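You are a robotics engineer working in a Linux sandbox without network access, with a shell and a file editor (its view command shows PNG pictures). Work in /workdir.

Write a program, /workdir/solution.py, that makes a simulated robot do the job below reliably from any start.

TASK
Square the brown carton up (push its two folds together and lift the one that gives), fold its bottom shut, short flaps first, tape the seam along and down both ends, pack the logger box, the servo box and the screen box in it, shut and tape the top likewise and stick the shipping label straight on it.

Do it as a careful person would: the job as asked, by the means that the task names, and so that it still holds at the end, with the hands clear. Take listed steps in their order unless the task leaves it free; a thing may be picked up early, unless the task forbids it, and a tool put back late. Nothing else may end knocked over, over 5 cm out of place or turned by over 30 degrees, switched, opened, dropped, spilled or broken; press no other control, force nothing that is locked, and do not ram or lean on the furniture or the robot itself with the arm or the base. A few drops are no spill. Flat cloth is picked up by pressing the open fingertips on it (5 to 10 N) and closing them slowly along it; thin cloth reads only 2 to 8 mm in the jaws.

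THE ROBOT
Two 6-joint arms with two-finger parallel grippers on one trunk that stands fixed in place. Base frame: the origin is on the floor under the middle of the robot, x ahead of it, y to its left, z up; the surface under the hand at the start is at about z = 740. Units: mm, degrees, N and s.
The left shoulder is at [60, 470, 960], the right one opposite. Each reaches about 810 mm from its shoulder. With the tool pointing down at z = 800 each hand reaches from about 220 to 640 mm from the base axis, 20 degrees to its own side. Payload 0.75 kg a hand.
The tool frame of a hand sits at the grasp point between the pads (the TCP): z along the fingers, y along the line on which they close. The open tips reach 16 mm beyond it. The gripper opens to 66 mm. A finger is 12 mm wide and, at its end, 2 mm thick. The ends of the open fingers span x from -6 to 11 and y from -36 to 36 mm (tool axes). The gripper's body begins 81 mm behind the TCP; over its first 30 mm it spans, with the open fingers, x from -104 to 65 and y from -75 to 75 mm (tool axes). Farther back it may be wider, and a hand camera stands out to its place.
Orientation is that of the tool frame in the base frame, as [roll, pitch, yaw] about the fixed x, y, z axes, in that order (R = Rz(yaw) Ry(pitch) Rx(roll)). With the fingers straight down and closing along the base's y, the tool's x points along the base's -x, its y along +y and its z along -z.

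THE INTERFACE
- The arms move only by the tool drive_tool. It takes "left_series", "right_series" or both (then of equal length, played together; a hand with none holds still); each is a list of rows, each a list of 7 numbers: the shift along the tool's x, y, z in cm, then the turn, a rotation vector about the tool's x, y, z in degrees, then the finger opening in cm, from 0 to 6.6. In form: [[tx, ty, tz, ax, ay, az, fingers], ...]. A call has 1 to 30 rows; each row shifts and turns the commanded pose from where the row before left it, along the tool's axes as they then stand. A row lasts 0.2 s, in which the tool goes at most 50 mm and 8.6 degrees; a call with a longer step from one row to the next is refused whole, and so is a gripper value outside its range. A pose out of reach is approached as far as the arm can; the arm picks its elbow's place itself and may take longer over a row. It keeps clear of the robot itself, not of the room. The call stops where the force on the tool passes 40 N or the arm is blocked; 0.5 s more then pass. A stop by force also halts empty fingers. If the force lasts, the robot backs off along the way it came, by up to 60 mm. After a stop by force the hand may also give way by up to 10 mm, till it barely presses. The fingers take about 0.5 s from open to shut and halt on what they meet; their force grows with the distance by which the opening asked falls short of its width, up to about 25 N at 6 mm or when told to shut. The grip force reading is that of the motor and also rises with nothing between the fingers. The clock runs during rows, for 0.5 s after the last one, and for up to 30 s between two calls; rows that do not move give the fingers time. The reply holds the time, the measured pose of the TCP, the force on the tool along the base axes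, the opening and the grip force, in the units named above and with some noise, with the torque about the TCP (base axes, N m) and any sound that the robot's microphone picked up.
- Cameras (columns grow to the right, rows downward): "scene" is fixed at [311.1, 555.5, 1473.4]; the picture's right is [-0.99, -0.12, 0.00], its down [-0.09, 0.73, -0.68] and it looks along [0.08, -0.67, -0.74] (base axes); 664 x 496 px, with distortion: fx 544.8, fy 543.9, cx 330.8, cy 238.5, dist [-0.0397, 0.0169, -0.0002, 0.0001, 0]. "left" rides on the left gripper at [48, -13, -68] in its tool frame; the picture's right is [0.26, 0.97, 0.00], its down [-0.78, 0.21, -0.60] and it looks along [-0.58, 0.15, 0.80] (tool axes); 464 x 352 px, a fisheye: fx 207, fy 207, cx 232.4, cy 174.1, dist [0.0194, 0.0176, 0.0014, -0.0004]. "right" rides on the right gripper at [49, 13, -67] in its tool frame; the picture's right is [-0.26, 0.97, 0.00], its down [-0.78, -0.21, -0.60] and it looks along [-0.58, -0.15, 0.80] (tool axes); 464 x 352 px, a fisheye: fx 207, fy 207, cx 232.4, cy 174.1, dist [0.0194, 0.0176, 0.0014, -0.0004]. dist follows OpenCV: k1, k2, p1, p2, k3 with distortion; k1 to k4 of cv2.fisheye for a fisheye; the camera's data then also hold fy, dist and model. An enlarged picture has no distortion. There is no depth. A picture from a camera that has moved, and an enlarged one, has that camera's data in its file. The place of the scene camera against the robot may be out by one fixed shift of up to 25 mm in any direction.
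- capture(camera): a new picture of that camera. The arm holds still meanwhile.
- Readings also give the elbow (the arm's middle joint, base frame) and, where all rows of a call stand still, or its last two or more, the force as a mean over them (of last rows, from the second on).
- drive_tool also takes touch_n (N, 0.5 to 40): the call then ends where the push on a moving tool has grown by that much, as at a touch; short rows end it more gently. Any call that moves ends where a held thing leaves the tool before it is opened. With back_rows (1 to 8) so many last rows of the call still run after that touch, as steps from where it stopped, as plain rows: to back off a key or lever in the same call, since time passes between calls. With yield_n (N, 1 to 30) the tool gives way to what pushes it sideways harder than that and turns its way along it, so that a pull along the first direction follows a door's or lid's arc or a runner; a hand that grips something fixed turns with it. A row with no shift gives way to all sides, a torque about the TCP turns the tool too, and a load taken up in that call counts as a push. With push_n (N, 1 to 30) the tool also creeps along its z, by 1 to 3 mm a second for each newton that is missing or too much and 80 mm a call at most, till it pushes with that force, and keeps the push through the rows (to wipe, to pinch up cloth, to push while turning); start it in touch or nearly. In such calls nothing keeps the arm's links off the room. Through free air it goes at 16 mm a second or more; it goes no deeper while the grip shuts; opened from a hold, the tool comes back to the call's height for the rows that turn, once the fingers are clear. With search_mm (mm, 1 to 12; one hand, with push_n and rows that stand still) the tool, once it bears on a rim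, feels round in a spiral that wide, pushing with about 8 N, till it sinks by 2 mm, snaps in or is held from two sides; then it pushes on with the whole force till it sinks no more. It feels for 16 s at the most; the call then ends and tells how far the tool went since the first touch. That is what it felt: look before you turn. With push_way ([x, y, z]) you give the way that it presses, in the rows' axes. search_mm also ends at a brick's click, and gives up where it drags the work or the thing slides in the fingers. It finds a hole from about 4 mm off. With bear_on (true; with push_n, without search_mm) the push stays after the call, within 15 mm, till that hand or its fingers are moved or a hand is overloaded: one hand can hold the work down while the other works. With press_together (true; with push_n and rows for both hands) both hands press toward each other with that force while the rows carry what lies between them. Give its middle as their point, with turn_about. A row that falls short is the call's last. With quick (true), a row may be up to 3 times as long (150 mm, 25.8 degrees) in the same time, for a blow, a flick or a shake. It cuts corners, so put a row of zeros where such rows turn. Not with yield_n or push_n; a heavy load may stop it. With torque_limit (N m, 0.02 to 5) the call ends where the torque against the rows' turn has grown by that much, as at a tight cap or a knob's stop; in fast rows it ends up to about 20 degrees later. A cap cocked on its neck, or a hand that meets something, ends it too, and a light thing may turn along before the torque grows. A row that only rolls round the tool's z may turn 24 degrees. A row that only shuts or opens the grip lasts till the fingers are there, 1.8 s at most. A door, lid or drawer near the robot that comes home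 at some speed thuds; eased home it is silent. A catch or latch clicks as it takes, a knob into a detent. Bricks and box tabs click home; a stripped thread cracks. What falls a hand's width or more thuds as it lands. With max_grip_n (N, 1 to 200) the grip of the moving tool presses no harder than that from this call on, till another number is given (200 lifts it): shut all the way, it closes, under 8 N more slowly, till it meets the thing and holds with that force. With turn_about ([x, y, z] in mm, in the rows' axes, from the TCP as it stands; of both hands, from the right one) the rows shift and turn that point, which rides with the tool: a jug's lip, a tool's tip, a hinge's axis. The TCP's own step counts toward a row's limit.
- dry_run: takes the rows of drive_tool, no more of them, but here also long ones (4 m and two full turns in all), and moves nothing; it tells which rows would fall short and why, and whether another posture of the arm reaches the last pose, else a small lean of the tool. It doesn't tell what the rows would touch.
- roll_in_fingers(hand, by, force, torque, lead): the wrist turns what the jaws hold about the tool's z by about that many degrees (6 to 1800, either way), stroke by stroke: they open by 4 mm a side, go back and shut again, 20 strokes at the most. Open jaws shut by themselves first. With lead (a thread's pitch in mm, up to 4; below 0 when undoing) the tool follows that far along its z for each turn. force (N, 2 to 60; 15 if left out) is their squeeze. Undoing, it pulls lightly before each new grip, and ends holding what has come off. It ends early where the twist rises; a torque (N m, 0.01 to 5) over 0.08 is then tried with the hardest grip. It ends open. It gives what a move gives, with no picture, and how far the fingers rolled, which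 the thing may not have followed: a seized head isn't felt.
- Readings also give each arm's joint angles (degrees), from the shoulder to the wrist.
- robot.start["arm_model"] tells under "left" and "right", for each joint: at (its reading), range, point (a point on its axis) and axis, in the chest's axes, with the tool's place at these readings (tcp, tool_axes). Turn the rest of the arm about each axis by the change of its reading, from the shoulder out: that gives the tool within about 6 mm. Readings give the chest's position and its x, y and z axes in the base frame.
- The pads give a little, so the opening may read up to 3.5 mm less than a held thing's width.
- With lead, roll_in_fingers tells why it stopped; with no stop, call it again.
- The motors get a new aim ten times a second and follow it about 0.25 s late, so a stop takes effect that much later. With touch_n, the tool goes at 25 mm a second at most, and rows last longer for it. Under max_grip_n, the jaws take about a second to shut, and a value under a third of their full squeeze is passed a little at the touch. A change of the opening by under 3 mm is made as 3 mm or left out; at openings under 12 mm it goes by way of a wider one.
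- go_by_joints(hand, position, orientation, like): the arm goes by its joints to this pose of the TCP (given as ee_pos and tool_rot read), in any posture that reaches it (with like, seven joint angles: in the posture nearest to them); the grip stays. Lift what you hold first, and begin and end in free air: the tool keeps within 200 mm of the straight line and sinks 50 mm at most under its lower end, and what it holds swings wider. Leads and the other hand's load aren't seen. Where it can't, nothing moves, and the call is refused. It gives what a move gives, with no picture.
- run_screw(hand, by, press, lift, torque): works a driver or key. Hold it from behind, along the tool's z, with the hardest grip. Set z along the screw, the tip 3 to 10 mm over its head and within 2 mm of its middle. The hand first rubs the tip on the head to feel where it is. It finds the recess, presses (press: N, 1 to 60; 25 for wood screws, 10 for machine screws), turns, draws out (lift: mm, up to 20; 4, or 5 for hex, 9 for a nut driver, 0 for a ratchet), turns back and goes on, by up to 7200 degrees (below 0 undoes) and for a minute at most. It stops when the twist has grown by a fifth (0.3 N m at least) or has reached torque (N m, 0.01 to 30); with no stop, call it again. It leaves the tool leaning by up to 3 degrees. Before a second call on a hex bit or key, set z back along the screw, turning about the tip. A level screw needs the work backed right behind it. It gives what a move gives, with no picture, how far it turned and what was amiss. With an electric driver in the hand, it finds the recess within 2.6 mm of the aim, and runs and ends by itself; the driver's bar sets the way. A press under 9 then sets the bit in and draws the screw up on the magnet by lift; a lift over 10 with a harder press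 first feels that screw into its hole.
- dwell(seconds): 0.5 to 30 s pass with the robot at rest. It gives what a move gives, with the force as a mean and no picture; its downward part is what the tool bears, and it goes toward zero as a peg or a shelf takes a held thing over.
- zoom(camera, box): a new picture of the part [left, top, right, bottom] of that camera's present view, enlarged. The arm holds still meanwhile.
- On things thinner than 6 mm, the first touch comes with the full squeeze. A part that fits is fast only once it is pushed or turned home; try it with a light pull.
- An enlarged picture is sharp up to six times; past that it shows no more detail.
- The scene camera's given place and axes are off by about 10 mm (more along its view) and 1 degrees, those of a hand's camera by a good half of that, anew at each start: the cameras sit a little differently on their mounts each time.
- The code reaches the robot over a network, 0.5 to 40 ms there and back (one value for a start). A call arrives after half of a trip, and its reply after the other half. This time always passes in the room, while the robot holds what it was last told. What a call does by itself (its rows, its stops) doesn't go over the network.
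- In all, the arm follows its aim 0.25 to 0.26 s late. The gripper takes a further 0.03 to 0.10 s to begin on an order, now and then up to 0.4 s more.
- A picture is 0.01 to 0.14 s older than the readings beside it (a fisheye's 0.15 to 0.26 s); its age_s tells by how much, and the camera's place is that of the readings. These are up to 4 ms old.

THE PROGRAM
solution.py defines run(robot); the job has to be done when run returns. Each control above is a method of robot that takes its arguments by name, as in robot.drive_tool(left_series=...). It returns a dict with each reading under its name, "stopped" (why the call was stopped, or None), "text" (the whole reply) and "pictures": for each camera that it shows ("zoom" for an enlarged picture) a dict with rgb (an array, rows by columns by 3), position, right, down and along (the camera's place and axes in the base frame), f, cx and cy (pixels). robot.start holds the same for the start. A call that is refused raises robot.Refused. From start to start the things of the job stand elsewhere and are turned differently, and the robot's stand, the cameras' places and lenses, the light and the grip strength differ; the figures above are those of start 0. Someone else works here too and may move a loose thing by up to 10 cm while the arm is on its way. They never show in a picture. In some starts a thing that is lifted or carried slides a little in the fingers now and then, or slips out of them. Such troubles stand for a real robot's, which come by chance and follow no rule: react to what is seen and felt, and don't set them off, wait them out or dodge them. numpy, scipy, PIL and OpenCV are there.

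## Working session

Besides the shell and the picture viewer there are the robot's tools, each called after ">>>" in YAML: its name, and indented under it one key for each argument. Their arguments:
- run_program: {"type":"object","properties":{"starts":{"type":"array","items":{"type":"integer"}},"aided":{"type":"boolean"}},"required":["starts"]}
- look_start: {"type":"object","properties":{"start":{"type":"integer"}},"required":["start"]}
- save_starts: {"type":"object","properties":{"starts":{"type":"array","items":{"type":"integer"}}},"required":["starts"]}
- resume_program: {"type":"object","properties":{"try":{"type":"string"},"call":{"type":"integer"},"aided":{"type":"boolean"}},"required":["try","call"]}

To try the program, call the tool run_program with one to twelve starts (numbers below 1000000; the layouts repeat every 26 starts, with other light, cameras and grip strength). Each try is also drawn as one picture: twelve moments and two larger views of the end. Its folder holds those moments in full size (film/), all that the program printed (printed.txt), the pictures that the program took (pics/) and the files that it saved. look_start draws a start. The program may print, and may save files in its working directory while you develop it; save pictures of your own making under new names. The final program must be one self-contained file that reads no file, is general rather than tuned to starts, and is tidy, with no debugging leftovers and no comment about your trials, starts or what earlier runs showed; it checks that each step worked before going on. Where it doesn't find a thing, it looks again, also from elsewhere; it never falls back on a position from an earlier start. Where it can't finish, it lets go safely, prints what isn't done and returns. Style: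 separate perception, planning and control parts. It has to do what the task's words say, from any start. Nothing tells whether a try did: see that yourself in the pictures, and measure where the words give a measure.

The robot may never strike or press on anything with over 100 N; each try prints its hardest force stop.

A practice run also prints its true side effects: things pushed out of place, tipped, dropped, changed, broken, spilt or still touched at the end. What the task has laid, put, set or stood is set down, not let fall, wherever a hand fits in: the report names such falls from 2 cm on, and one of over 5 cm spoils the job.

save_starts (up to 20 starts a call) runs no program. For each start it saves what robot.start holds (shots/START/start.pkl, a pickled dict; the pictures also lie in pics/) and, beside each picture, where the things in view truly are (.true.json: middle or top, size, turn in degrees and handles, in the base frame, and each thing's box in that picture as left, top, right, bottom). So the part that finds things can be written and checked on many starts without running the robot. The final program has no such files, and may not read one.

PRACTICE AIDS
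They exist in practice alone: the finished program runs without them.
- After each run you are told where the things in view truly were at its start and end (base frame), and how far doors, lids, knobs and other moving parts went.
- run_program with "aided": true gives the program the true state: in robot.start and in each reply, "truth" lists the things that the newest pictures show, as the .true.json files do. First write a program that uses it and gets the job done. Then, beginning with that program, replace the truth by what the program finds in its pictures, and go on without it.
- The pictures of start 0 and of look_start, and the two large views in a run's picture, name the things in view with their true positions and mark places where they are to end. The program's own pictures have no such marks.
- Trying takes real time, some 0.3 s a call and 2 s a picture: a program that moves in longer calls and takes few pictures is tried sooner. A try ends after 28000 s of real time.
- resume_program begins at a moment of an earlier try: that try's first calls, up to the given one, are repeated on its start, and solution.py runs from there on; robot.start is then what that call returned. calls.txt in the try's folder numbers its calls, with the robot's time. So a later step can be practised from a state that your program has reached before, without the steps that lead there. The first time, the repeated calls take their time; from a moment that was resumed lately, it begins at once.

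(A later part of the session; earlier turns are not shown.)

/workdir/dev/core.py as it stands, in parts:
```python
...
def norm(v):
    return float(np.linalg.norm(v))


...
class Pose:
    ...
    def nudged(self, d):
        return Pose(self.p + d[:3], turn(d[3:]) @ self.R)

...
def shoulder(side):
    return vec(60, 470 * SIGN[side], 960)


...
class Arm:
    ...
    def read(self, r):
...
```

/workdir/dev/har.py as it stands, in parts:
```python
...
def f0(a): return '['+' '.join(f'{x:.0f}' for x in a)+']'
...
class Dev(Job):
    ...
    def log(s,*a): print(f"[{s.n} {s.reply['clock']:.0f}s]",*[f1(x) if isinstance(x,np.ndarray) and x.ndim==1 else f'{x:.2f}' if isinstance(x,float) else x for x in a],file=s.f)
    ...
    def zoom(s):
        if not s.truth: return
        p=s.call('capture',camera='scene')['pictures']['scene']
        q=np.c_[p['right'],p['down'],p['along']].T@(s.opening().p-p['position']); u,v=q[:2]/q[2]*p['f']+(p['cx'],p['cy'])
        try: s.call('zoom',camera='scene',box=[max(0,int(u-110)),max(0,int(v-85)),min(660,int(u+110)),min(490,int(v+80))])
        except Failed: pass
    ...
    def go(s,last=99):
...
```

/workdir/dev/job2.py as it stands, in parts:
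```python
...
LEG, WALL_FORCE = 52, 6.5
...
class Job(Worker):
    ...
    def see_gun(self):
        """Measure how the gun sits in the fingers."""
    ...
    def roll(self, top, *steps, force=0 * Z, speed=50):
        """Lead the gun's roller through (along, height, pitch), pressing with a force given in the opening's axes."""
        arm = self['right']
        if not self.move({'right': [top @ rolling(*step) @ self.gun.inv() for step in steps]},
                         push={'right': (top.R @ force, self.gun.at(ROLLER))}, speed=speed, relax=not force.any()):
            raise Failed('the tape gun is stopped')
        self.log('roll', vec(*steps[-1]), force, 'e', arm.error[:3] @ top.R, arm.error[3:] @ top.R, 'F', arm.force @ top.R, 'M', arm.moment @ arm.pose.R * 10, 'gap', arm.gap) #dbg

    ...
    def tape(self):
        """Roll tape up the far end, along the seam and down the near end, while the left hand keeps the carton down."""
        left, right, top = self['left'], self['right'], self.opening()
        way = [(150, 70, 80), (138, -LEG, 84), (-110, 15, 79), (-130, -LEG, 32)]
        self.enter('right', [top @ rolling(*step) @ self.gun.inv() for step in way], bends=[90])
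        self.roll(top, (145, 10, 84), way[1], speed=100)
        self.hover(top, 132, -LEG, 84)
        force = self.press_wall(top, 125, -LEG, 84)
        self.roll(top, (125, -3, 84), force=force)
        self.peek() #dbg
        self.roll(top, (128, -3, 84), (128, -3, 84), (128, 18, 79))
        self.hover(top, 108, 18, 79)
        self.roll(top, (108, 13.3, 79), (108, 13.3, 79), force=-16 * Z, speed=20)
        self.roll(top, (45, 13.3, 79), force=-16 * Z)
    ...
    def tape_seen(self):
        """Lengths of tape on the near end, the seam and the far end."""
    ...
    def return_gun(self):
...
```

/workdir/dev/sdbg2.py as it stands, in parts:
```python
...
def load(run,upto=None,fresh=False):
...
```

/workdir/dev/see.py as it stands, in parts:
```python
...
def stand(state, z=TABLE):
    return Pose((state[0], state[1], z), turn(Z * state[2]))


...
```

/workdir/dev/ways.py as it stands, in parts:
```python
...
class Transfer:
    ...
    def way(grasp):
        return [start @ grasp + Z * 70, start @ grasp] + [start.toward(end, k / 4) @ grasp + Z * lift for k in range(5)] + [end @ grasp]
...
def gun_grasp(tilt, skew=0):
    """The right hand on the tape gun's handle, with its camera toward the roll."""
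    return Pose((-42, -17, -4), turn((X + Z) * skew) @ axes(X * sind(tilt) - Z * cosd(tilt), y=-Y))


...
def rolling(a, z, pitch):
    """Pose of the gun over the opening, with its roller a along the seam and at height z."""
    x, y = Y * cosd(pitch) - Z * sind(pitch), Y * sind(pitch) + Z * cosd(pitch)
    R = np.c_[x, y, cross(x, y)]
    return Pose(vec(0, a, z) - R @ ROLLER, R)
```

```bash
cd /workdir; cat dev/har.py; cat tmp/fake2.py; cat tmp/L; cat tmp/b7.py
```

```text
"""development harness: logs, truth, resume"""
import pickle, glob, os, time, traceback, sys
from job2 import *
np.set_printoptions(precision=1, suppress=True, linewidth=220)
def f0(a): return '['+' '.join(f'{x:.0f}' for x in a)+']'
def f1(a): return '['+' '.join(f'{x:.1f}' for x in a)+']'
TN={'label':'shipping label','tape gun':'red tape gun'}
WALLS=('front','right','back','left')
class Dev(Job):
    def __init__(s,robot):
        s.n=0; s.truth={}; s.fresh=set(); s.at=0; s.f=open('log.txt','a',buffering=1); s.t0=time.time()
        if robot.start.get('clock',1)>1:
            s.robot,s.reply=robot,robot.start; best=1e9
            st=os.getcwd().split('_start')[-1].split('_')[0]
            for f in sorted(glob.glob(f'/workdir/runs/*_start{st}/key_*.pkl'),key=os.path.getmtime)[-150:]:
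                k=pickle.load(open(f,'rb')); d=abs(k[0]-s.reply['clock'])*.02+np.abs(k[1]-s.key()).sum()*.1
                if d<=best: best,g=d,f
            s.__dict__.update(pickle.load(open(g.replace('key_','state_'),'rb')))
            for a in s.arms.values(): a.read(robot.start)
            s.log('resumed',g,round(best,2))
        else: super().__init__(robot)
        s.upd(robot.start)
    def key(s): return np.r_[s.reply['left_ee_pos'],s.reply['right_ee_pos']]
    def save(s,tag):
        s.log('SAVED',tag,'call',s.n)
        pickle.dump((s.reply['clock'],s.key()),open(f'key_{tag}.pkl','wb'))
        pickle.dump({k:v for k,v in s.__dict__.items() if k not in('robot','reply','f','t0')},open(f'state_{tag}.pkl','wb'))
    def log(s,*a): print(f"[{s.n} {s.reply['clock']:.0f}s]",*[f1(x) if isinstance(x,np.ndarray) and x.ndim==1 else f'{x:.2f}' if isinstance(x,float) else x for x in a],file=s.f)
    def upd(s,r):
        if r.get('truth'): s.fresh={t['name'] for t in r['truth']}
        for t in r.get('truth',[]) or []: s.truth[t['name']]=t
    def call(s,name,**k):
        try: r=super().call(name,**k)
        except Failed as e: s.log('REFUSED',name,str(e)[24:150]); raise
        s.n+=1; s.upd(r)
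        if r.get('stopped'): s.log('STOP',r['stopped'][:110])
        for l in r['text'].split('\n'):
            if any(w in l for w in('sound','heard','microph','short','out of reach')): s.log('>>',l[:160])
        return r
    def look(s,side):
        v=super().look(side); v.n=s.n
        with open('views.pkl','ab') as f: pickle.dump(dict(n=s.n,side=side,raw=cv2.imencode('.png',v.raw)[1],q=v.q,gap=v.gap,other=v.other,truth={n:s.truth[n] for n in s.fresh},
              things={n:(t.shape,t.state.copy(),t.spread.copy(),t.level,t.turns) for n,t in s.scene.things.items()}),f)
        return v
    def keep(s,tag,x): pickle.dump(s.eyes,open('eyes.pkl','wb')); s.log(*[f'{h} {f1(s[h].errors)} {f1(s.eyes[h].shift)}' for h in SIDES])
    def show(s,tag='',*hs): s.log(tag,*[f'| {h[0].upper()} {f0(s[h].pose.p)} e{f0(s[h].error)} F{f0(s[h].force)} g{s[h].gap:.0f}' for h in hs or SIDES])
    def now(s,n): return s.truth.get('brown carton '+n,{}).get('now',np.nan)
    def true_carton(s):
        T={n:s.truth[n] for n in s.fresh}
        nm=[('brown carton' if (w,p)==('front','wall') else f'brown carton {w} {p}') for w in WALLS for p in('wall','bottom flap','top flap')]
        th=[T[n]['now'] if 'back' not in n else 180-T[n]['now'] for n in nm[3::3] if n in T]
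        if not th or sum(n in T for n in nm)<4: return None,'?'
        fl=[T.get(n,{}).get('now',0) for n in nm[1::3]+nm[2::3]]
        S=carton_slabs(th[0],fl); A=np.array([x[0].p for x,n in zip(S,nm) if n in T]); B=np.array([T[n]['centre'] for n in nm if n in T])
        R=Rotation.align_vectors(B-B.mean(0),A-A.mean(0))[0].as_matrix(); P=Pose(B.mean(0)-R@A.mean(0),R)
        g=lambda L:' '.join(f"{T[n]['now']:.0f}" if n in T else '-' for n in L)
        fw=P.at(-75*cosd(th[0]),0,-75*sind(th[0]))
        return P,f"c{f1(P.p)} fw{f0(fw)} u{atand(R[1,0],R[0,0]):.1f}/{R[2,0]:.2f} vz{R[2,1]:.2f} th{th[0]:.1f} bot {g(nm[1::3])} top {g(nm[2::3])}"
    def flaps(s):
        if s.truth:
            if not any('carton' in n for n in s.fresh): s.call('capture',camera='scene')
            s.log('   true',s.true_carton()[1])
    def compare(s,name):
        t=s.scene[name]; k=s.truth.get(TN.get(name,name)); tr=''
        if name=='carton': tr=s.true_carton()[1] if s.truth else ''
        elif k:
            yaw=k['yaw']+(90 if name=='label' or (name in BOXES and k['size'][1]>k['size'][0]) else 0)
            tr=f"err {f1(np.r_[t.state[:2]-k['centre'][:2],wrap(t.state[2]-yaw,360 if name=='tape gun' else 180)])} z{k['centre'][2]:.0f} t{k.get('tilt')}"+('' if TN.get(name,name) in s.fresh else ' (old)')
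        s.log('  see',name,t.state,f'share {t.share:.2f}',tr)
    def in_hand(s,name,side):
        k=s.truth.get(TN.get(name,name))
        if k: s.log('  in hand',name,s[side].pose.local(vec(*k['centre'])),'tilt',k.get('tilt'),'gap',s[side].gap,'' if TN.get(name,name) in s.fresh else '(old)')
    def peek(s):
        if not s.truth: return
        v=s.look('right'); t=Thing(partial(held_gun_shape,v.tool,s.gun),np.zeros(6),(6,2,6,3,10,8)); fit([v],[t],(40,30,20,12,8,5,3,2),slop=SLOP/100)
        s.call('capture',camera='scene')
        J=Pose().nudged(t.state)@s.gun; G=s.opening().inv()@s['right'].pose@J; h=J.R[:,0]
        s.log(f"   gun d{f0(t.state)} pv{atand(h[2],h[0]):.0f} roller{f0(G.at(ROLLER))} ph{atand(-G.R[2,0],G.R[1,0]):.0f} axis{f0(np.degrees(G.R[1:,2]))}",s.true_carton()[1])
    def zoom(s):
        if not s.truth: return
        p=s.call('capture',camera='scene')['pictures']['scene']
        q=np.c_[p['right'],p['down'],p['along']].T@(s.opening().p-p['position']); u,v=q[:2]/q[2]*p['f']+(p['cx'],p['cy'])
        try: s.call('zoom',camera='scene',box=[max(0,int(u-110)),max(0,int(v-85)),min(660,int(u+110)),min(490,int(v+80))])
        except Failed: pass
    def label_truth(s,top):
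        if s.truth:
            s.call('capture',camera='scene'); t=s.truth['shipping label']; P=s.true_carton()[0]
            s.log('label',P.local(vec(*t['centre'])),'yaw',wrap(t['yaw']-atand(P.R[1,0],P.R[0,0]),90),t['tilt'],t['foot_top_z'])
    def go(s,last=99):
        steps=s.steps(); ok='ok'
        try:
            while s.at<min(last,len(steps)):
                s.log('=====',steps[s.at][0]); steps[s.at][1](); s.at+=1; s.save(s.at)
        except Failed as e: ok=f'FAILED {steps[s.at][0]}: {e}'; s.log(ok)
        except Exception: ok='CRASH '+traceback.format_exc()[-300:]; s.log(traceback.format_exc())
        print(ok,f"| {s.n} calls {s.reply['clock']:.0f}s sim {time.time()-s.t0:.0f}s real")
"""ideal robot: geometry check of the whole job on the layouts"""
import sys,pickle; sys.path.insert(0,'/workdir/tmp')
from plan1 import *
class R:
    class Refused(Exception): pass
class Fake(Job):
    def __init__(s,i):
        r=R(); r.start=pickle.load(open(f'/workdir/shots/{i}/start.pkl','rb')); super().__init__(r); s.scene=scene(i); s.rec={}; s.skip=set()
        s.scene.bare=lambda p: not((p[:,0]>465)&(p[:,1]>255)&(p[:,1]<475)).any(); s.scene.track=lambda *a,**k:True
        s.reply={'text':'snap'}; s.tag=''; s.n=0
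        for h in SIDES: s[h].q=ik(h,Pose((300, SIGN[h] * 400, 1000), DOWN), NATURAL); s[h].settle(); s[h].force=np.zeros(3)
    def log(s,*a): pass
    show=flaps=compare=in_hand=peek=label_truth=keep=save=log
    def look(s,h): return None
    def call(s,*a,**k): pass
    def still_there(s,*a,**k): return True
    def tape_seen(s): super_=s.look_from('right', s.opening().at(0, -80, -20), 60, 330, 42); return 50,227,50
    def note(s,what,v,lim):
        k=(s.tag,what)
        if v<lim: s.rec[k]=min(v,s.rec.get(k,99))
        if v<lim and os.environ.get('V','?') in s.tag+'/'+what: print(s.tag,what,round(v),f0(s.g.p),f1(s.g.R[:,2]),f1(s.g.R[:,0]),f0(s.qq))
    def check(s,h,goal,q,by):
        s.g,s.qq=goal,q; a=s[h]; pts=np.vstack([hand_points(goal,a.grip),balls(h,q)[len(HAND_BALLS)-1:]])
        if a.load[0]>.3:
            G=goal@GUN_HELD; pts=np.vstack([pts,np.c_[G.at(np.array([(38+30*cosd(t),7.5+30*sind(t),0) for t in range(0,360,45)]+[ROLLER-X*10])),np.full(9,27)]])
        for n,t in s.scene.things.items():
            if n in s.scene.known and n!='carton' and n not in s.skip: s.note(h[0]+':'+n[:3],clearance(pts,[b[:2] for b in t.shape(t.state)]),12)
        s.note(h[0]+':base',clearance(pts,ROOM[1:]),10)
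        s.note(h[0]+':wall',clearance(pts,[(Pose((0,s.scene['tape gun'].state[1]-190-300,1000)),vec(1500,300,1000))]),15)
        s.note(h[0]+':joint',min(*(q-LIMITS[0]),*((LIMITS[1]-q)*(1,3,1,1,1,1)),2*(q[2]-20)),12)
        if not by: s.note(h[0]+':sing',abs(q[4]),12)
        s.note(h[0]+':body',norm(goal.at(20,43,-127)-vec(58,488*SIGN[h],914))-194,10)
    def jump(s,h,goal,near=None):
        a=s[h]; a.q=ik(h,goal,near); a.settle(); s.check(h,goal,a.q,1); return True
    def play(s,plan,options):
        for h,rows in plan.items():
            a=s[h]
            for r in rows[1::2]: s.check(h,r[0],r[1],0)
            a.goal,a.aim,a.lead,a.sent=rows[-1]; a.q=ik(h,a.goal,a.aim,None); a.gap=50 if a.grip==0 else a.grip
        return True
    def watch_carton(s,*a):
        c=s.scene['carton']; target = c.blocks()[0].mean(0)
        s.note('views',sum(len(s.look_from(h,target,-SIGN[h]*65,380,45)) for h in SIDES),2); return True
for n,skip in dict(carry_box=0,push_box=0,take_gun='tape gun',tape='tape gun',return_gun='tape gun',take_label='label',stick_label='label',slide='',push_folds='',quarter_turn='',fold_flaps='',carry='',shut_long_flaps='',shove='').items():
    def mk(n,skip):
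        def f(s,*a,**k):
            old=s.tag; s.skip={skip if skip!=0 else a[0]}; s.tag=f'{s.at}{n}'; r=getattr(Job,n)(s,*a,**k); s.tag=old; return r
        return f
    setattr(Fake,n,mk(n,skip))
for i in map(int,sys.argv[1:]) if sys.argv[1:] else range(26):
    d=Fake(i); msg=''
    for d.at,(n,f) in enumerate(d.steps()):
        if d.at==0: continue
        d.tag=str(d.at)
        try: f()
        except Failed as e: msg=f'FAILED {n}: {e}'; 'V' in os.environ and traceback.print_exc(); break
    print(i,*[f'{t}/{w}={v:.0f}' for (t,w),v in d.rec.items()],msg,flush=True)
#!/bin/bash
# L START [from-pattern] [n] [width]: newest log of that start
d=$(ls -d /workdir/runs/*_start$1 | sort | tail -1)
grep -v -E "enter |SAVED" $d/log.txt | awk -v p="${2:-.}" '$0~p{f=1} f' | head -${3:-60} | sed 's/ c\[[^]]*\] fw\[[^]]*\]//; s/ vz[-0-9.]*//; s/ top [-0-9 ]*$//; s/\.0\b//g; s/ [0-9]*s\]/]/' | cut -c1-${4:-150}
import sys; sys.path.insert(0,'/workdir/dev'); sys.path.insert(0,'/workdir/tmp')
from b6 import *
RAIL=vec(0,-75,-71)
def ev2(x,y,yaw,z):
    top=stand((x,y,yaw),z); g=G(54,-1)
    st=[(140,-54,86),(110,-54,88),(110,0,88),(110,13,78),(-110,13,78),(-135,15,32),(-112,-54,28),(-115,-54,60),(-150,-50,48)]
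    P=[top@rl(g,*s) for s in st]; r,q=posture('right',P)
    gun=np.array([(x,y,z) for x,y in((-1,-6.3),(-45.5,4.5),(-80,8),(-110,11),(-176,17),(-295,24)) for z in(-30,25)])+ROLLER
    plate=min(depth((top@rl(Pose(),-128,-54,32)).at(gun),ROOM[1]).min(),path_room('right',P[5:],ROOM,22))
    upright=axes(-Z,x=-Y)
    pin=lambda angle,off=0: finger(flap_point(-1,angle,55,-40,off),across(40),-2)
    hook=lambda angle,off=0: finger(flap_point(1,angle,59,70,off),upright,18*upright[0,1])
    hold=lambda x,a,lift=0: Pose(vec(x,a,2+lift)-across(23)@RAIL,across(23))
    L=[top@p for p in(pin(45,20)+Z*100,pin(45),pin(90),hold(-56,-40),hold(-160,-40,30),hold(-160,60,30),hold(-56,60))]
    l,ql=posture('left',L)
    h=posture('right',[top@p for p in(hook(0,10)+Z*100,hook(0),hook(45),hook(90))])[0]
    c=posture('right',plan_carry(desk(z),top,10)[0])[0]
    lay = lambda a, z, pitch: top @ finger(vec(31, a, z + 1.75), axes(Y * cosd(pitch) - Z * sind(pitch), x=-X))
    path = [lay(-32, 90, 10), lay(-32, 50, 10), lay(-34, 38, 12), lay(-38, 22, 20), lay(-41, 10, 25),lay(-75,12,25),lay(-110,70,25)]
    press = lambda a, z=0, across_seam=0: top @ finger(vec(31 + across_seam, a, z + 2.5), turn(-25 * Z) @ across(40), -2)
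    return np.array([r,plate,l,path_room('left',L,ROOM,66),h,c,posture('right',path)[0],path_room('right',path,ROOM,10),posture('left',[press(50,80),press(45,0,26),press(-45,0,26)])[0]])
if __name__=='__main__':
  print('gun plate left leftroom hook carry lay layroom press')
  for z,x in ((906,345),(833,375)):
    for yaw in (-80,-90,-100):
        for y in (-60,-20,20): print(z,x,y,yaw,ev2(x,y,yaw,z))
```

```bash
cd /workdir; python - <<'E'
import re
p='tmp/fake2.py'; s=open(p).read()
s=s.replace("G=goal@GUN_HELD;","G=goal@s.gun;")
s=s.replace("show=flaps=compare=in_hand=peek=label_truth=keep=save=log","show=flaps=compare=in_hand=peek=zoom=label_truth=keep=save=log\n    def see_gun(s): s.held['right']=[(*s.gun.at(point), radius) for point, radius in (((38, 9, 0), 60), (ROLLER, 28), ((-135, -17, 0), 25))]")
s=s.replace("a.gap=50 if a.grip==0 else a.grip","a.gap=(22 if a.load[0]>.3 else 50) if a.grip==0 else a.grip")
open(p,'w').write(s)
E
cat tmp/plan1.py | head -30; time python tmp/fake2.py 0 1 8 13 21
```

```text
"""offline check of staging/slide plans on all layouts from truth"""
import sys,json,glob,time; sys.path.insert(0,'/workdir/dev')
from har import *
def scene(i):
    t={}
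    for f in glob.glob(f'/workdir/shots/{i}/pics/*.true.json'):
        for k in json.load(open(f))['things']: t[k['name']]=k
    S=Scene(); g=lambda n:vec(*t['brown carton '+n]['centre'][:2])
    u=unit(g('back wall')-g('left wall')); S['carton'].state=vec(*(g('back wall')-150*u),atand(u[1],u[0]),2.5); S.known.add('carton')
    for n in ('label','tape gun',*BOXES):
        k=t.get(TN.get(n,n))
        if k: S[n].state=vec(*k['centre'][:2],k['yaw']+(90 if n=='label' or (n in BOXES and k['size'][1]>k['size'][0]) else 0)); S.known.add(n)
    if 'tape gun' not in S.known: S['tape gun'].state=vec(*{8:(573,-479,0)}.get(i,(540,-480,0))); S.known.add('tape gun')
    return S
if __name__=='__main__':
  for i in map(int,sys.argv[1:]) if sys.argv[1:] else range(26):
    S=scene(i); t0=time.time(); out=[]
    box=lambda n:S[n].shape(S[n].state)[0][0]
    foot=lambda n:np.c_[box(n).at(corners(BOXES[n][0]/2)),np.zeros(30)]
    bare=lambda p: not((p[:,0]>465)&(p[:,1]>255)&(p[:,1]<475)).any()
    def stage(names,res):
        while names:
            carton=S.blocks(*(n for n in S.things if n!='carton'))
            n,w=next(((n,w) for n,w in((n,plan_staging(n,box(n),S.blocks(n,'carton'),carton,res,bare)) for n in names) if w),(None,None))
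            if not w:
                n,w=next(((n,w) for n,w in((n,plan_push(n,box(n),S.blocks(n),bare)) for n in names) if w),(None,None))
                if not w or len(out)>8: out.append(f'STUCK{names}'); break
                e=w[2]; d=e.minus(box(n)); S[n].state=vec(*e.p[:2],atand(e.R[1,0],e.R[0,0])); out.append(f"PUSH {n[:3]}:{w[0][0]}t{np.degrees(np.arccos(-w[1][0].R[2,2])):.0f}{f0(d[[0,1,5]])}r{posture(w[0],w[1])[0]:.0f}")
                if plan_packing(n,box(n),desk(833),S.blocks(n,'carton')): names.remove(n)
                continue
0 6return_gun/r:sing=12 10carry_box/r:lab=9 14return_gun/r:sing=12 FAILED sticking the label on: the left hand cannot reach [568. -44. 847.]
1 1carry_box/r:sing=11 FAILED sticking the label on: the left hand cannot reach [568. -44. 847.]
8 6take_gun/r:sing=11 6take_gun/r:base=5 6return_gun/r:base=5 6return_gun/r:sing=11 14take_gun/r:sing=11 14take_gun/r:base=5 14return_gun/r:base=5 14return_gun/r:sing=11 FAILED sticking the label on: the left hand cannot reach [568. -44. 847.]
13 1carry_box/l:sing=8 1push_box/r:lab=6 FAILED sticking the label on: the left hand cannot reach [568. -44. 847.]
21 1slide/r:sing=12 2push_folds/r:lab=8 10carry_box/r:lab=7 11carry_box/l:sing=10 FAILED sticking the label on: the left hand cannot reach [568. -44. 847.]
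real	0m54.748s
user	0m53.895s
sys	0m0.162s
```

```bash
cd /workdir; cat > solution.py <<'E'
import sys; sys.path.insert(0,'/workdir/dev')
from har import *
def run(robot): Dev(robot).go(7)
E
for d in runs/106_start*; do echo $d $(grep SAVED $d/log.txt | awk '{print $4":"$6}' | tr '\n' ' '); done
```

```text
runs/106_start26 1:66 2:141 3:195 4:217 5:269 6:290 gun343:343
runs/106_start27 1:66 2:141 3:194 4:216 5:268 6:289 gun345:345 gun497:497
runs/106_start29 1:66
runs/106_start30 1:66 2:159 3:214 4:238 5:293 6:315 gun370:370
runs/106_start33 1:66
runs/106_start35 1:66
runs/106_start39 1:66 2:193 3:243 4:266 5:318 6:341 gun397:397 gun520:520 gun636:636
runs/106_start47 1:66 2:242 3:293 4:317
```

>>> resume_program:
  try: "106_start39"
  call: 318
  aided: true

```text
start 39: the program ran to its end; ended at 566 s after 83 calls; force stops 1, the hardest at 40 N; side effects: parcel gun is still touched; parcel back bottom is still touched; parcel front bottom is still touched; picture: runs/111_start39/film.png
truly, at the start (base frame, mm): brown carton middle [400.0, -186.0, 742.0], turned -104.0 degrees; logger box middle [416.0, 98.0, 760.0], turned 150.0 degrees; brown carton inside top [361.0, -176.0, 818.0], turned -104.0 degrees; servo box middle [609.0, 55.0, 757.0], turned -127.0 degrees; screen box middle [640.0, -103.0, 755.0], turned -38.0 degrees; shipping label middle [611.0, -282.0, 815.0], turned -85.0 degrees; brown carton back wall middle [362.0, -331.0, 751.0], turned to 178.0 degrees (shut 90.0, open 0.0); brown carton back top flap middle [444.0, -352.0, 751.0], turned to 0.0 degrees (shut 90.0, open 0.0); brown carton left bottom flap middle [331.0, -132.0, 748.0], turned to 0.0 degrees (shut 90.0, open 0.0); brown carton back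 bottom flap middle [281.0, -310.0, 751.0], turned to 0.0 degrees (shut 90.0, open 0.0); brown carton left wall middle [409.0, -152.0, 748.0], turned to 2.0 degrees (shut 90.0, open 0.0); brown carton front bottom flap middle [319.0, -165.0, 742.0], turned to 0.0 degrees (shut 90.0, open 0.0); brown carton front top flap middle [481.0, -207.0, 742.0], turned to 0.0 degrees (shut 90.0, open 0.0); brown carton left top flap middle [486.0, -172.0, 748.0], turned to 0.0 degrees (shut 90.0, open 0.0); label feeder middle [637.0, -280.0, 777.0], turned -85.0 degrees; red tape gun middle [460.0, -550.0, 769.0], turned 35.0 degrees
truly, at the end (base frame, mm): brown carton middle [365.0, 21.0, 861.0], turned 167.0 degrees; logger box middle [457.0, 428.0, 760.0], turned -96.0 degrees; brown carton inside top [348.0, -54.0, 901.0], turned 167.0 degrees; servo box middle [517.0, 517.0, 757.0], turned -84.0 degrees; screen box middle [488.0, -353.0, 755.0], turned 12.0 degrees; shipping label middle [611.0, -282.0, 815.0], turned -85.0 degrees; brown carton back bottom flap middle [346.0, -93.0, 908.0], turned to 89.1 degrees (shut 90.0, open 0.0); red tape gun middle [461.0, -549.0, 954.0], turned 36.0 degrees; brown carton right bottom flap middle [280.0, -37.0, 903.0], turned to 90.0 degrees (shut 90.0, open 0.0); brown carton back wall middle [338.0, -131.0, 861.0], turned to 87.6 degrees (shut 90.0, open 0.0); brown carton front bottom flap middle [357.0, -17.0, 907.0], turned to 90.3 degrees (shut 90.0, open 0.0); brown carton right wall middle [242.0, -31.0, 861.0], turned to 92.4 degrees (shut 90.0, open 0.0); brown carton left bottom flap middle [423.0, -73.0, 903.0], turned to 90.0 degrees (shut 90.0, open 0.0); brown carton back top flap middle [338.0, -131.0, 778.0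], turned to 0.2 degrees (shut 90.0, open 0.0); brown carton right top flap middle [242.0, -30.0, 781.0], turned to -0.0 degrees (shut 90.0, open 0.0); brown carton left wall middle [461.0, -80.0, 861.0], turned to 92.4 degrees (shut 90.0, open 0.0)
truly, parts that move: brown carton back wall turns from 90 (shut) to 0 (open) degrees: 178 at the start, 45 to 178 on the way, 87.6 at the end; brown carton back top flap turns from 90 (shut) to 0 (open) degrees: 0 at the start, 0 to 4 on the way, 0.2 at the end; brown carton left bottom flap turns from 90 (shut) to 0 (open) degrees: 0 at the start, 0 to 94.5 on the way, 90 at the end; brown carton back bottom flap turns from 90 (shut) to 0 (open) degrees: 0 at the start, -1.9 to 90.3 on the way, 89.1 at the end; brown carton left wall turns from 90 (shut) to 0 (open) degrees: 2 at the start, 2 to 135 on the way, 92.4 at the end; brown carton front bottom flap turns from 90 (shut) to 0 (open) degrees: 0 at the start, 0 to 90.3 on the way, 90.3 at the end; brown carton front top flap turns from 90 (shut) to 0 (open) degrees: 0 at the start, -1.2 to 3.8 on the way, 2.6 at the end; brown carton left top flap turns from 90 (shut) to 0 (open) degrees: 0 at the start, 0 to 0 on the way, 0 at the end
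FAILED taping the bottom: the right hand cannot reach [ 91.   6. 982.] | 401 calls 566s sim 98s real
```

```bash
cd /workdir; tmp/L 39 . 70 200; grep enter runs/111_start39/log.txt | tail -3
```

```text
[318] resumed /workdir/runs/106_start39/key_5.pkl 0.08
[318] ===== bringing the carton to the tape gun
[323]   see carton [321.2 0.8 -1.6 92.4 49.8 79.9 -0.2 80] share 0.68 u-91.5/0.00 th92.3 bot 50 89 0 85
[330] pinched 2.50 20.40
[340]   see carton [352.7 -55.7 -102.3 91.8 49.6 79.9 -0.4 80.8] share 0.86 u167.2/-0.00 th92.3 bot 49 89 0 85
[340] ===== taping the bottom
[349]   see carton [351.4 -54.6 -102.7 92 48.8 79.9 0.4 81.4] share 0.79 u167.3/-0.00 th92.3 bot 49 89 0 85
[358] pinned | L [312 -12 921] e[2 -0 1 -1 -0 1] F[-1 2 13] g0 | R [414 -141 1012] e[0 0 1 -0 -0 0] F[1 -1 -1] g36
[358]    true u167.2/-0.00 th92.4 bot 90 90 0 90
[370] both | L [313 -10 920] e[3 1 1 -1 -0 1] F[0 4 13] g0 | R [431 -72 924] e[1 0 0 -0 -1 -0] F[5 5 9] g36
[370]    true u167.2/-0.00 th92.4 bot 90 90 90 90
[378] left only | L [294 -93 950] e[2 -1 1 -0 0 0] F[0 -2 22] g66 | R [409 -159 1053] e[-0 0 -1 0 0 -0] F[6 5 3] g36
[378]    true u167.4/-0.00 th92.4 bot 90 90 89 90
[382]   see carton [353.8 -54.4 -102.8 92.4 90 90 88.3 90] share 0.96 u167.3/-0.00 th92.4 bot 90 90 89 90
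[382] gun grasp 43 0
[387]   see tape gun [459.6 -551 35.4] share 0.86 err [-0.4 -1 0.4] z769 t0
[393] gripped | R [436 -589 765] e[1 0 -0 0 -0 0] F[2 -0 -0] g22
[393] 12.00
[395] 20.40
[398]   gun [-1.6 1 4 0.7 -2.1 -0.7] share 0.88 gap 22.00
[401]    gun d[0 0 -0 -0 -0 -0] pv56 roller[387 343 15] ph20 axis[8 56] u167.3/-0.00 th92.4 bot 90 90 89 90
[401] FAILED taping the bottom: the right hand cannot reach [ 91.   6. 982.]
[343 497s] enter right 18 [42.7 28.7 44.5 0.0 106.7 55.0]
[382 540s] enter right 53 [-36.9 13.3 123.1 60.6 48.8 61.9]
[401 566s] enter right -360
```

```bash
cd /workdir; cat > tmp/q1.py <<'E'
import sys; sys.path.insert(0,'/workdir/dev')
from har import *
for st,z in (((350,-55,-102),906),((353.8,-54.4,-102.8),906),((385,-35,-104),833)):
  top=stand(st,z)
  for d in (np.zeros(6),vec(-1.6,1,4,.7,-2.1,-.7)):
    gun=Pose().nudged(d)@gun_grasp(54).inv()
    print(st,d)
    for step in [(150,70,80),(138,-52,84),(125,-3,84),(108,13,79),(-110,15,79),(-132,16,55),(-134,5,32),(-130,-52,32),(-125,-52,64),(-150,70,55)]:
        p=top@rolling(*step)@gun.inv(); w=p.p-p.R[:,2]*HAND-shoulder('right'); q=ik('right',p,NATURAL,None)
        print('  ',step,f0(p.p),round(norm(w)),q if q is None else f0(q))
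E
python tmp/q1.py
```

```text
(350, -55, -102) [0. 0. 0. 0. 0. 0.]
   (150, 70, 80) [499 -83 1163] 599 [36 33 29 17 85 -42]
   (138, -52, 84) [500 -83 1041] 542 [35 26 64 23 61 -52]
   (125, -3, 84) [487 -80 1090] 558 [36 25 57 21 68 -47]
   (108, 13, 79) [455 -73 1106] 540 [40 18 65 15 63 -44]
   (-110, 15, 79) [242 -28 1108] 471 [69 -1 89 -4 54 -11]
   (-132, 16, 55) [146 -7 1092] 453 [95 2 94 -45 60 20]
   (-134, 5, 32) [85 5 1037] 443 [109 15 97 -69 72 37]
   (-130, -52, 32) [89 5 980] 423 [108 19 103 -72 69 46]
   (-125, -52, 64) [180 -15 1034] 418 [86 1 104 -38 45 19]
   (-150, 70, 55) [128 -4 1146] 491 [97 3 83 -42 69 14]
(350, -55, -102) [-1.6  1.   4.   0.7 -2.1 -0.7]
   (150, 70, 80) [499 -86 1166] 606 None
   (138, -52, 84) [500 -86 1043] 548 [35 27 62 21 64 -49]
   (125, -3, 84) [487 -84 1092] 565 [36 26 54 20 72 -45]
   (108, 13, 79) [455 -77 1109] 547 [40 19 62 14 67 -42]
   (-110, 15, 79) [241 -31 1111] 477 [69 0 87 -4 58 -11]
   (-132, 16, 55) [144 -11 1095] 460 [95 2 93 -43 63 19]
   (-134, 5, 32) [83 2 1039] 449 [109 15 96 -67 75 36]
   (-130, -52, 32) [86 1 982] 428 [109 19 101 -70 71 45]
   (-125, -52, 64) [179 -18 1037] 424 [86 1 102 -35 48 17]
   (-150, 70, 55) [127 -7 1149] 498 [97 3 81 -41 72 13]
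(353.8, -54.4, -102.8) [0. 0. 0. 0. 0. 0.]
   (150, 70, 80) [502 -84 1163] 600 [36 33 28 17 85 -41]
   (138, -52, 84) [503 -84 1041] 543 [34 26 64 23 60 -51]
   (125, -3, 84) [491 -81 1090] 559 [36 25 57 21 68 -46]
   (108, 13, 79) [458 -74 1106] 541 [40 18 65 15 63 -43]
   (-110, 15, 79) [246 -26 1108] 473 [69 0 89 -5 54 -10]
   (-132, 16, 55) [150 -4 1092] 457 [94 3 93 -45 60 20]
   (-134, 5, 32) [89 10 1037] 447 [108 15 96 -69 73 36]
   (-130, -52, 32) [93 9 980] 428 [108 20 101 -72 69 46]
   (-125, -52, 64) [184 -12 1034] 422 [85 2 103 -38 45 20]
   (-150, 70, 55) [133 -0 1146] 495 [97 4 82 -42 70 14]
(353.8, -54.4, -102.8) [-1.6  1.   4.   0.7 -2.1 -0.7]
   (150, 70, 80) [502 -88 1166] 607 None
   (138, -52, 84) [503 -88 1043] 549 [34 27 61 21 64 -49]
   (125, -3, 84) [491 -85 1092] 566 [36 26 53 19 72 -44]
   (108, 13, 79) [458 -78 1109] 548 [40 19 62 14 67 -42]
   (-110, 15, 79) [245 -29 1111] 480 [69 1 86 -4 58 -10]
   (-132, 16, 55) [149 -7 1095] 464 [94 3 91 -43 63 19]
   (-134, 5, 32) [87 7 1039] 453 [108 16 94 -67 75 35]
   (-130, -52, 32) [91 6 982] 433 [108 20 100 -70 71 45]
   (-125, -52, 64) [183 -15 1037] 428 [85 2 101 -35 48 18]
   (-150, 70, 55) [131 -3 1149] 502 [97 4 80 -41 73 13]
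(385, -35, -104) [0. 0. 0. 0. 0. 0.]
   (150, 70, 80) [533 -68 1090] 587 [35 35 40 17 72 -44]
   (138, -52, 84) [534 -68 968] 546 [34 35 63 24 53 -53]
   (125, -3, 84) [521 -65 1017] 555 [35 32 59 22 59 -49]
   (108, 13, 79) [489 -57 1033] 534 [40 25 68 16 53 -46]
   (-110, 15, 79) [278 -4 1035] 457 [66 7 93 -4 42 -11]
   (-132, 16, 55) [183 20 1019] 442 [89 10 98 -50 50 28]
   (-134, 5, 32) [122 35 964] 445 [103 25 97 -74 66 45]
   (-130, -52, 32) [126 34 907] 435 [103 31 100 -78 64 55]
   (-125, -52, 64) [216 11 961] 416 [81 12 105 -45 35 28]
   (-150, 70, 55) [165 24 1073] 472 [92 9 89 -46 58 21]
(385, -35, -104) [-1.6  1.   4.   0.7 -2.1 -0.7]
   (150, 70, 80) [533 -71 1093] 594 [35 37 34 16 77 -43]
   (138, -52, 84) [534 -72 970] 551 [34 36 60 22 56 -51]
   (125, -3, 84) [521 -69 1019] 561 [35 33 56 20 63 -47]
   (108, 13, 79) [489 -60 1036] 540 [40 26 65 15 57 -44]
   (-110, 15, 79) [277 -8 1038] 463 [66 8 92 -4 46 -11]
   (-132, 16, 55) [181 16 1022] 447 [89 10 96 -47 52 26]
   (-134, 5, 32) [120 32 966] 450 [103 25 95 -71 68 44]
   (-130, -52, 32) [124 31 909] 439 [103 31 98 -75 65 53]
   (-125, -52, 64) [215 8 964] 421 [81 12 103 -41 38 25]
   (-150, 70, 55) [164 21 1076] 478 [92 9 87 -43 61 19]
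```

```bash
cd /workdir; python - <<'E'
p='dev/job2.py'; s=open(p).read()
s=s.replace("way = [(150, 70, 80), (138, -LEG, 84), (-110, 15, 79), (-130, -LEG, 32)]","way = [(160, 15, 78), (138, -LEG, 84), (-110, 15, 79), (-130, -LEG, 32)]")
s=s.replace("self.roll(top, (145, 10, 84), way[1], speed=100)","self.roll(top, way[1], speed=100)")
open(p,'w').write(s)
p='dev/har.py'; s=open(p).read()
open(p,'w').write(s)
E
grep SAVED runs/111_start39/log.txt
cat > solution.py <<'E'
import sys; sys.path.insert(0,'/workdir/dev')
from har import *
def run(robot):
    d=Dev(robot)
    try:
        d.tape(); d.return_gun(); d.log('TAPE',*d.tape_seen()); d.zoom()
    except Failed as e: print(e)
E
```

```text
[340 491s] SAVED 6 call 340
[401 566s] SAVED gun401 call 401
```

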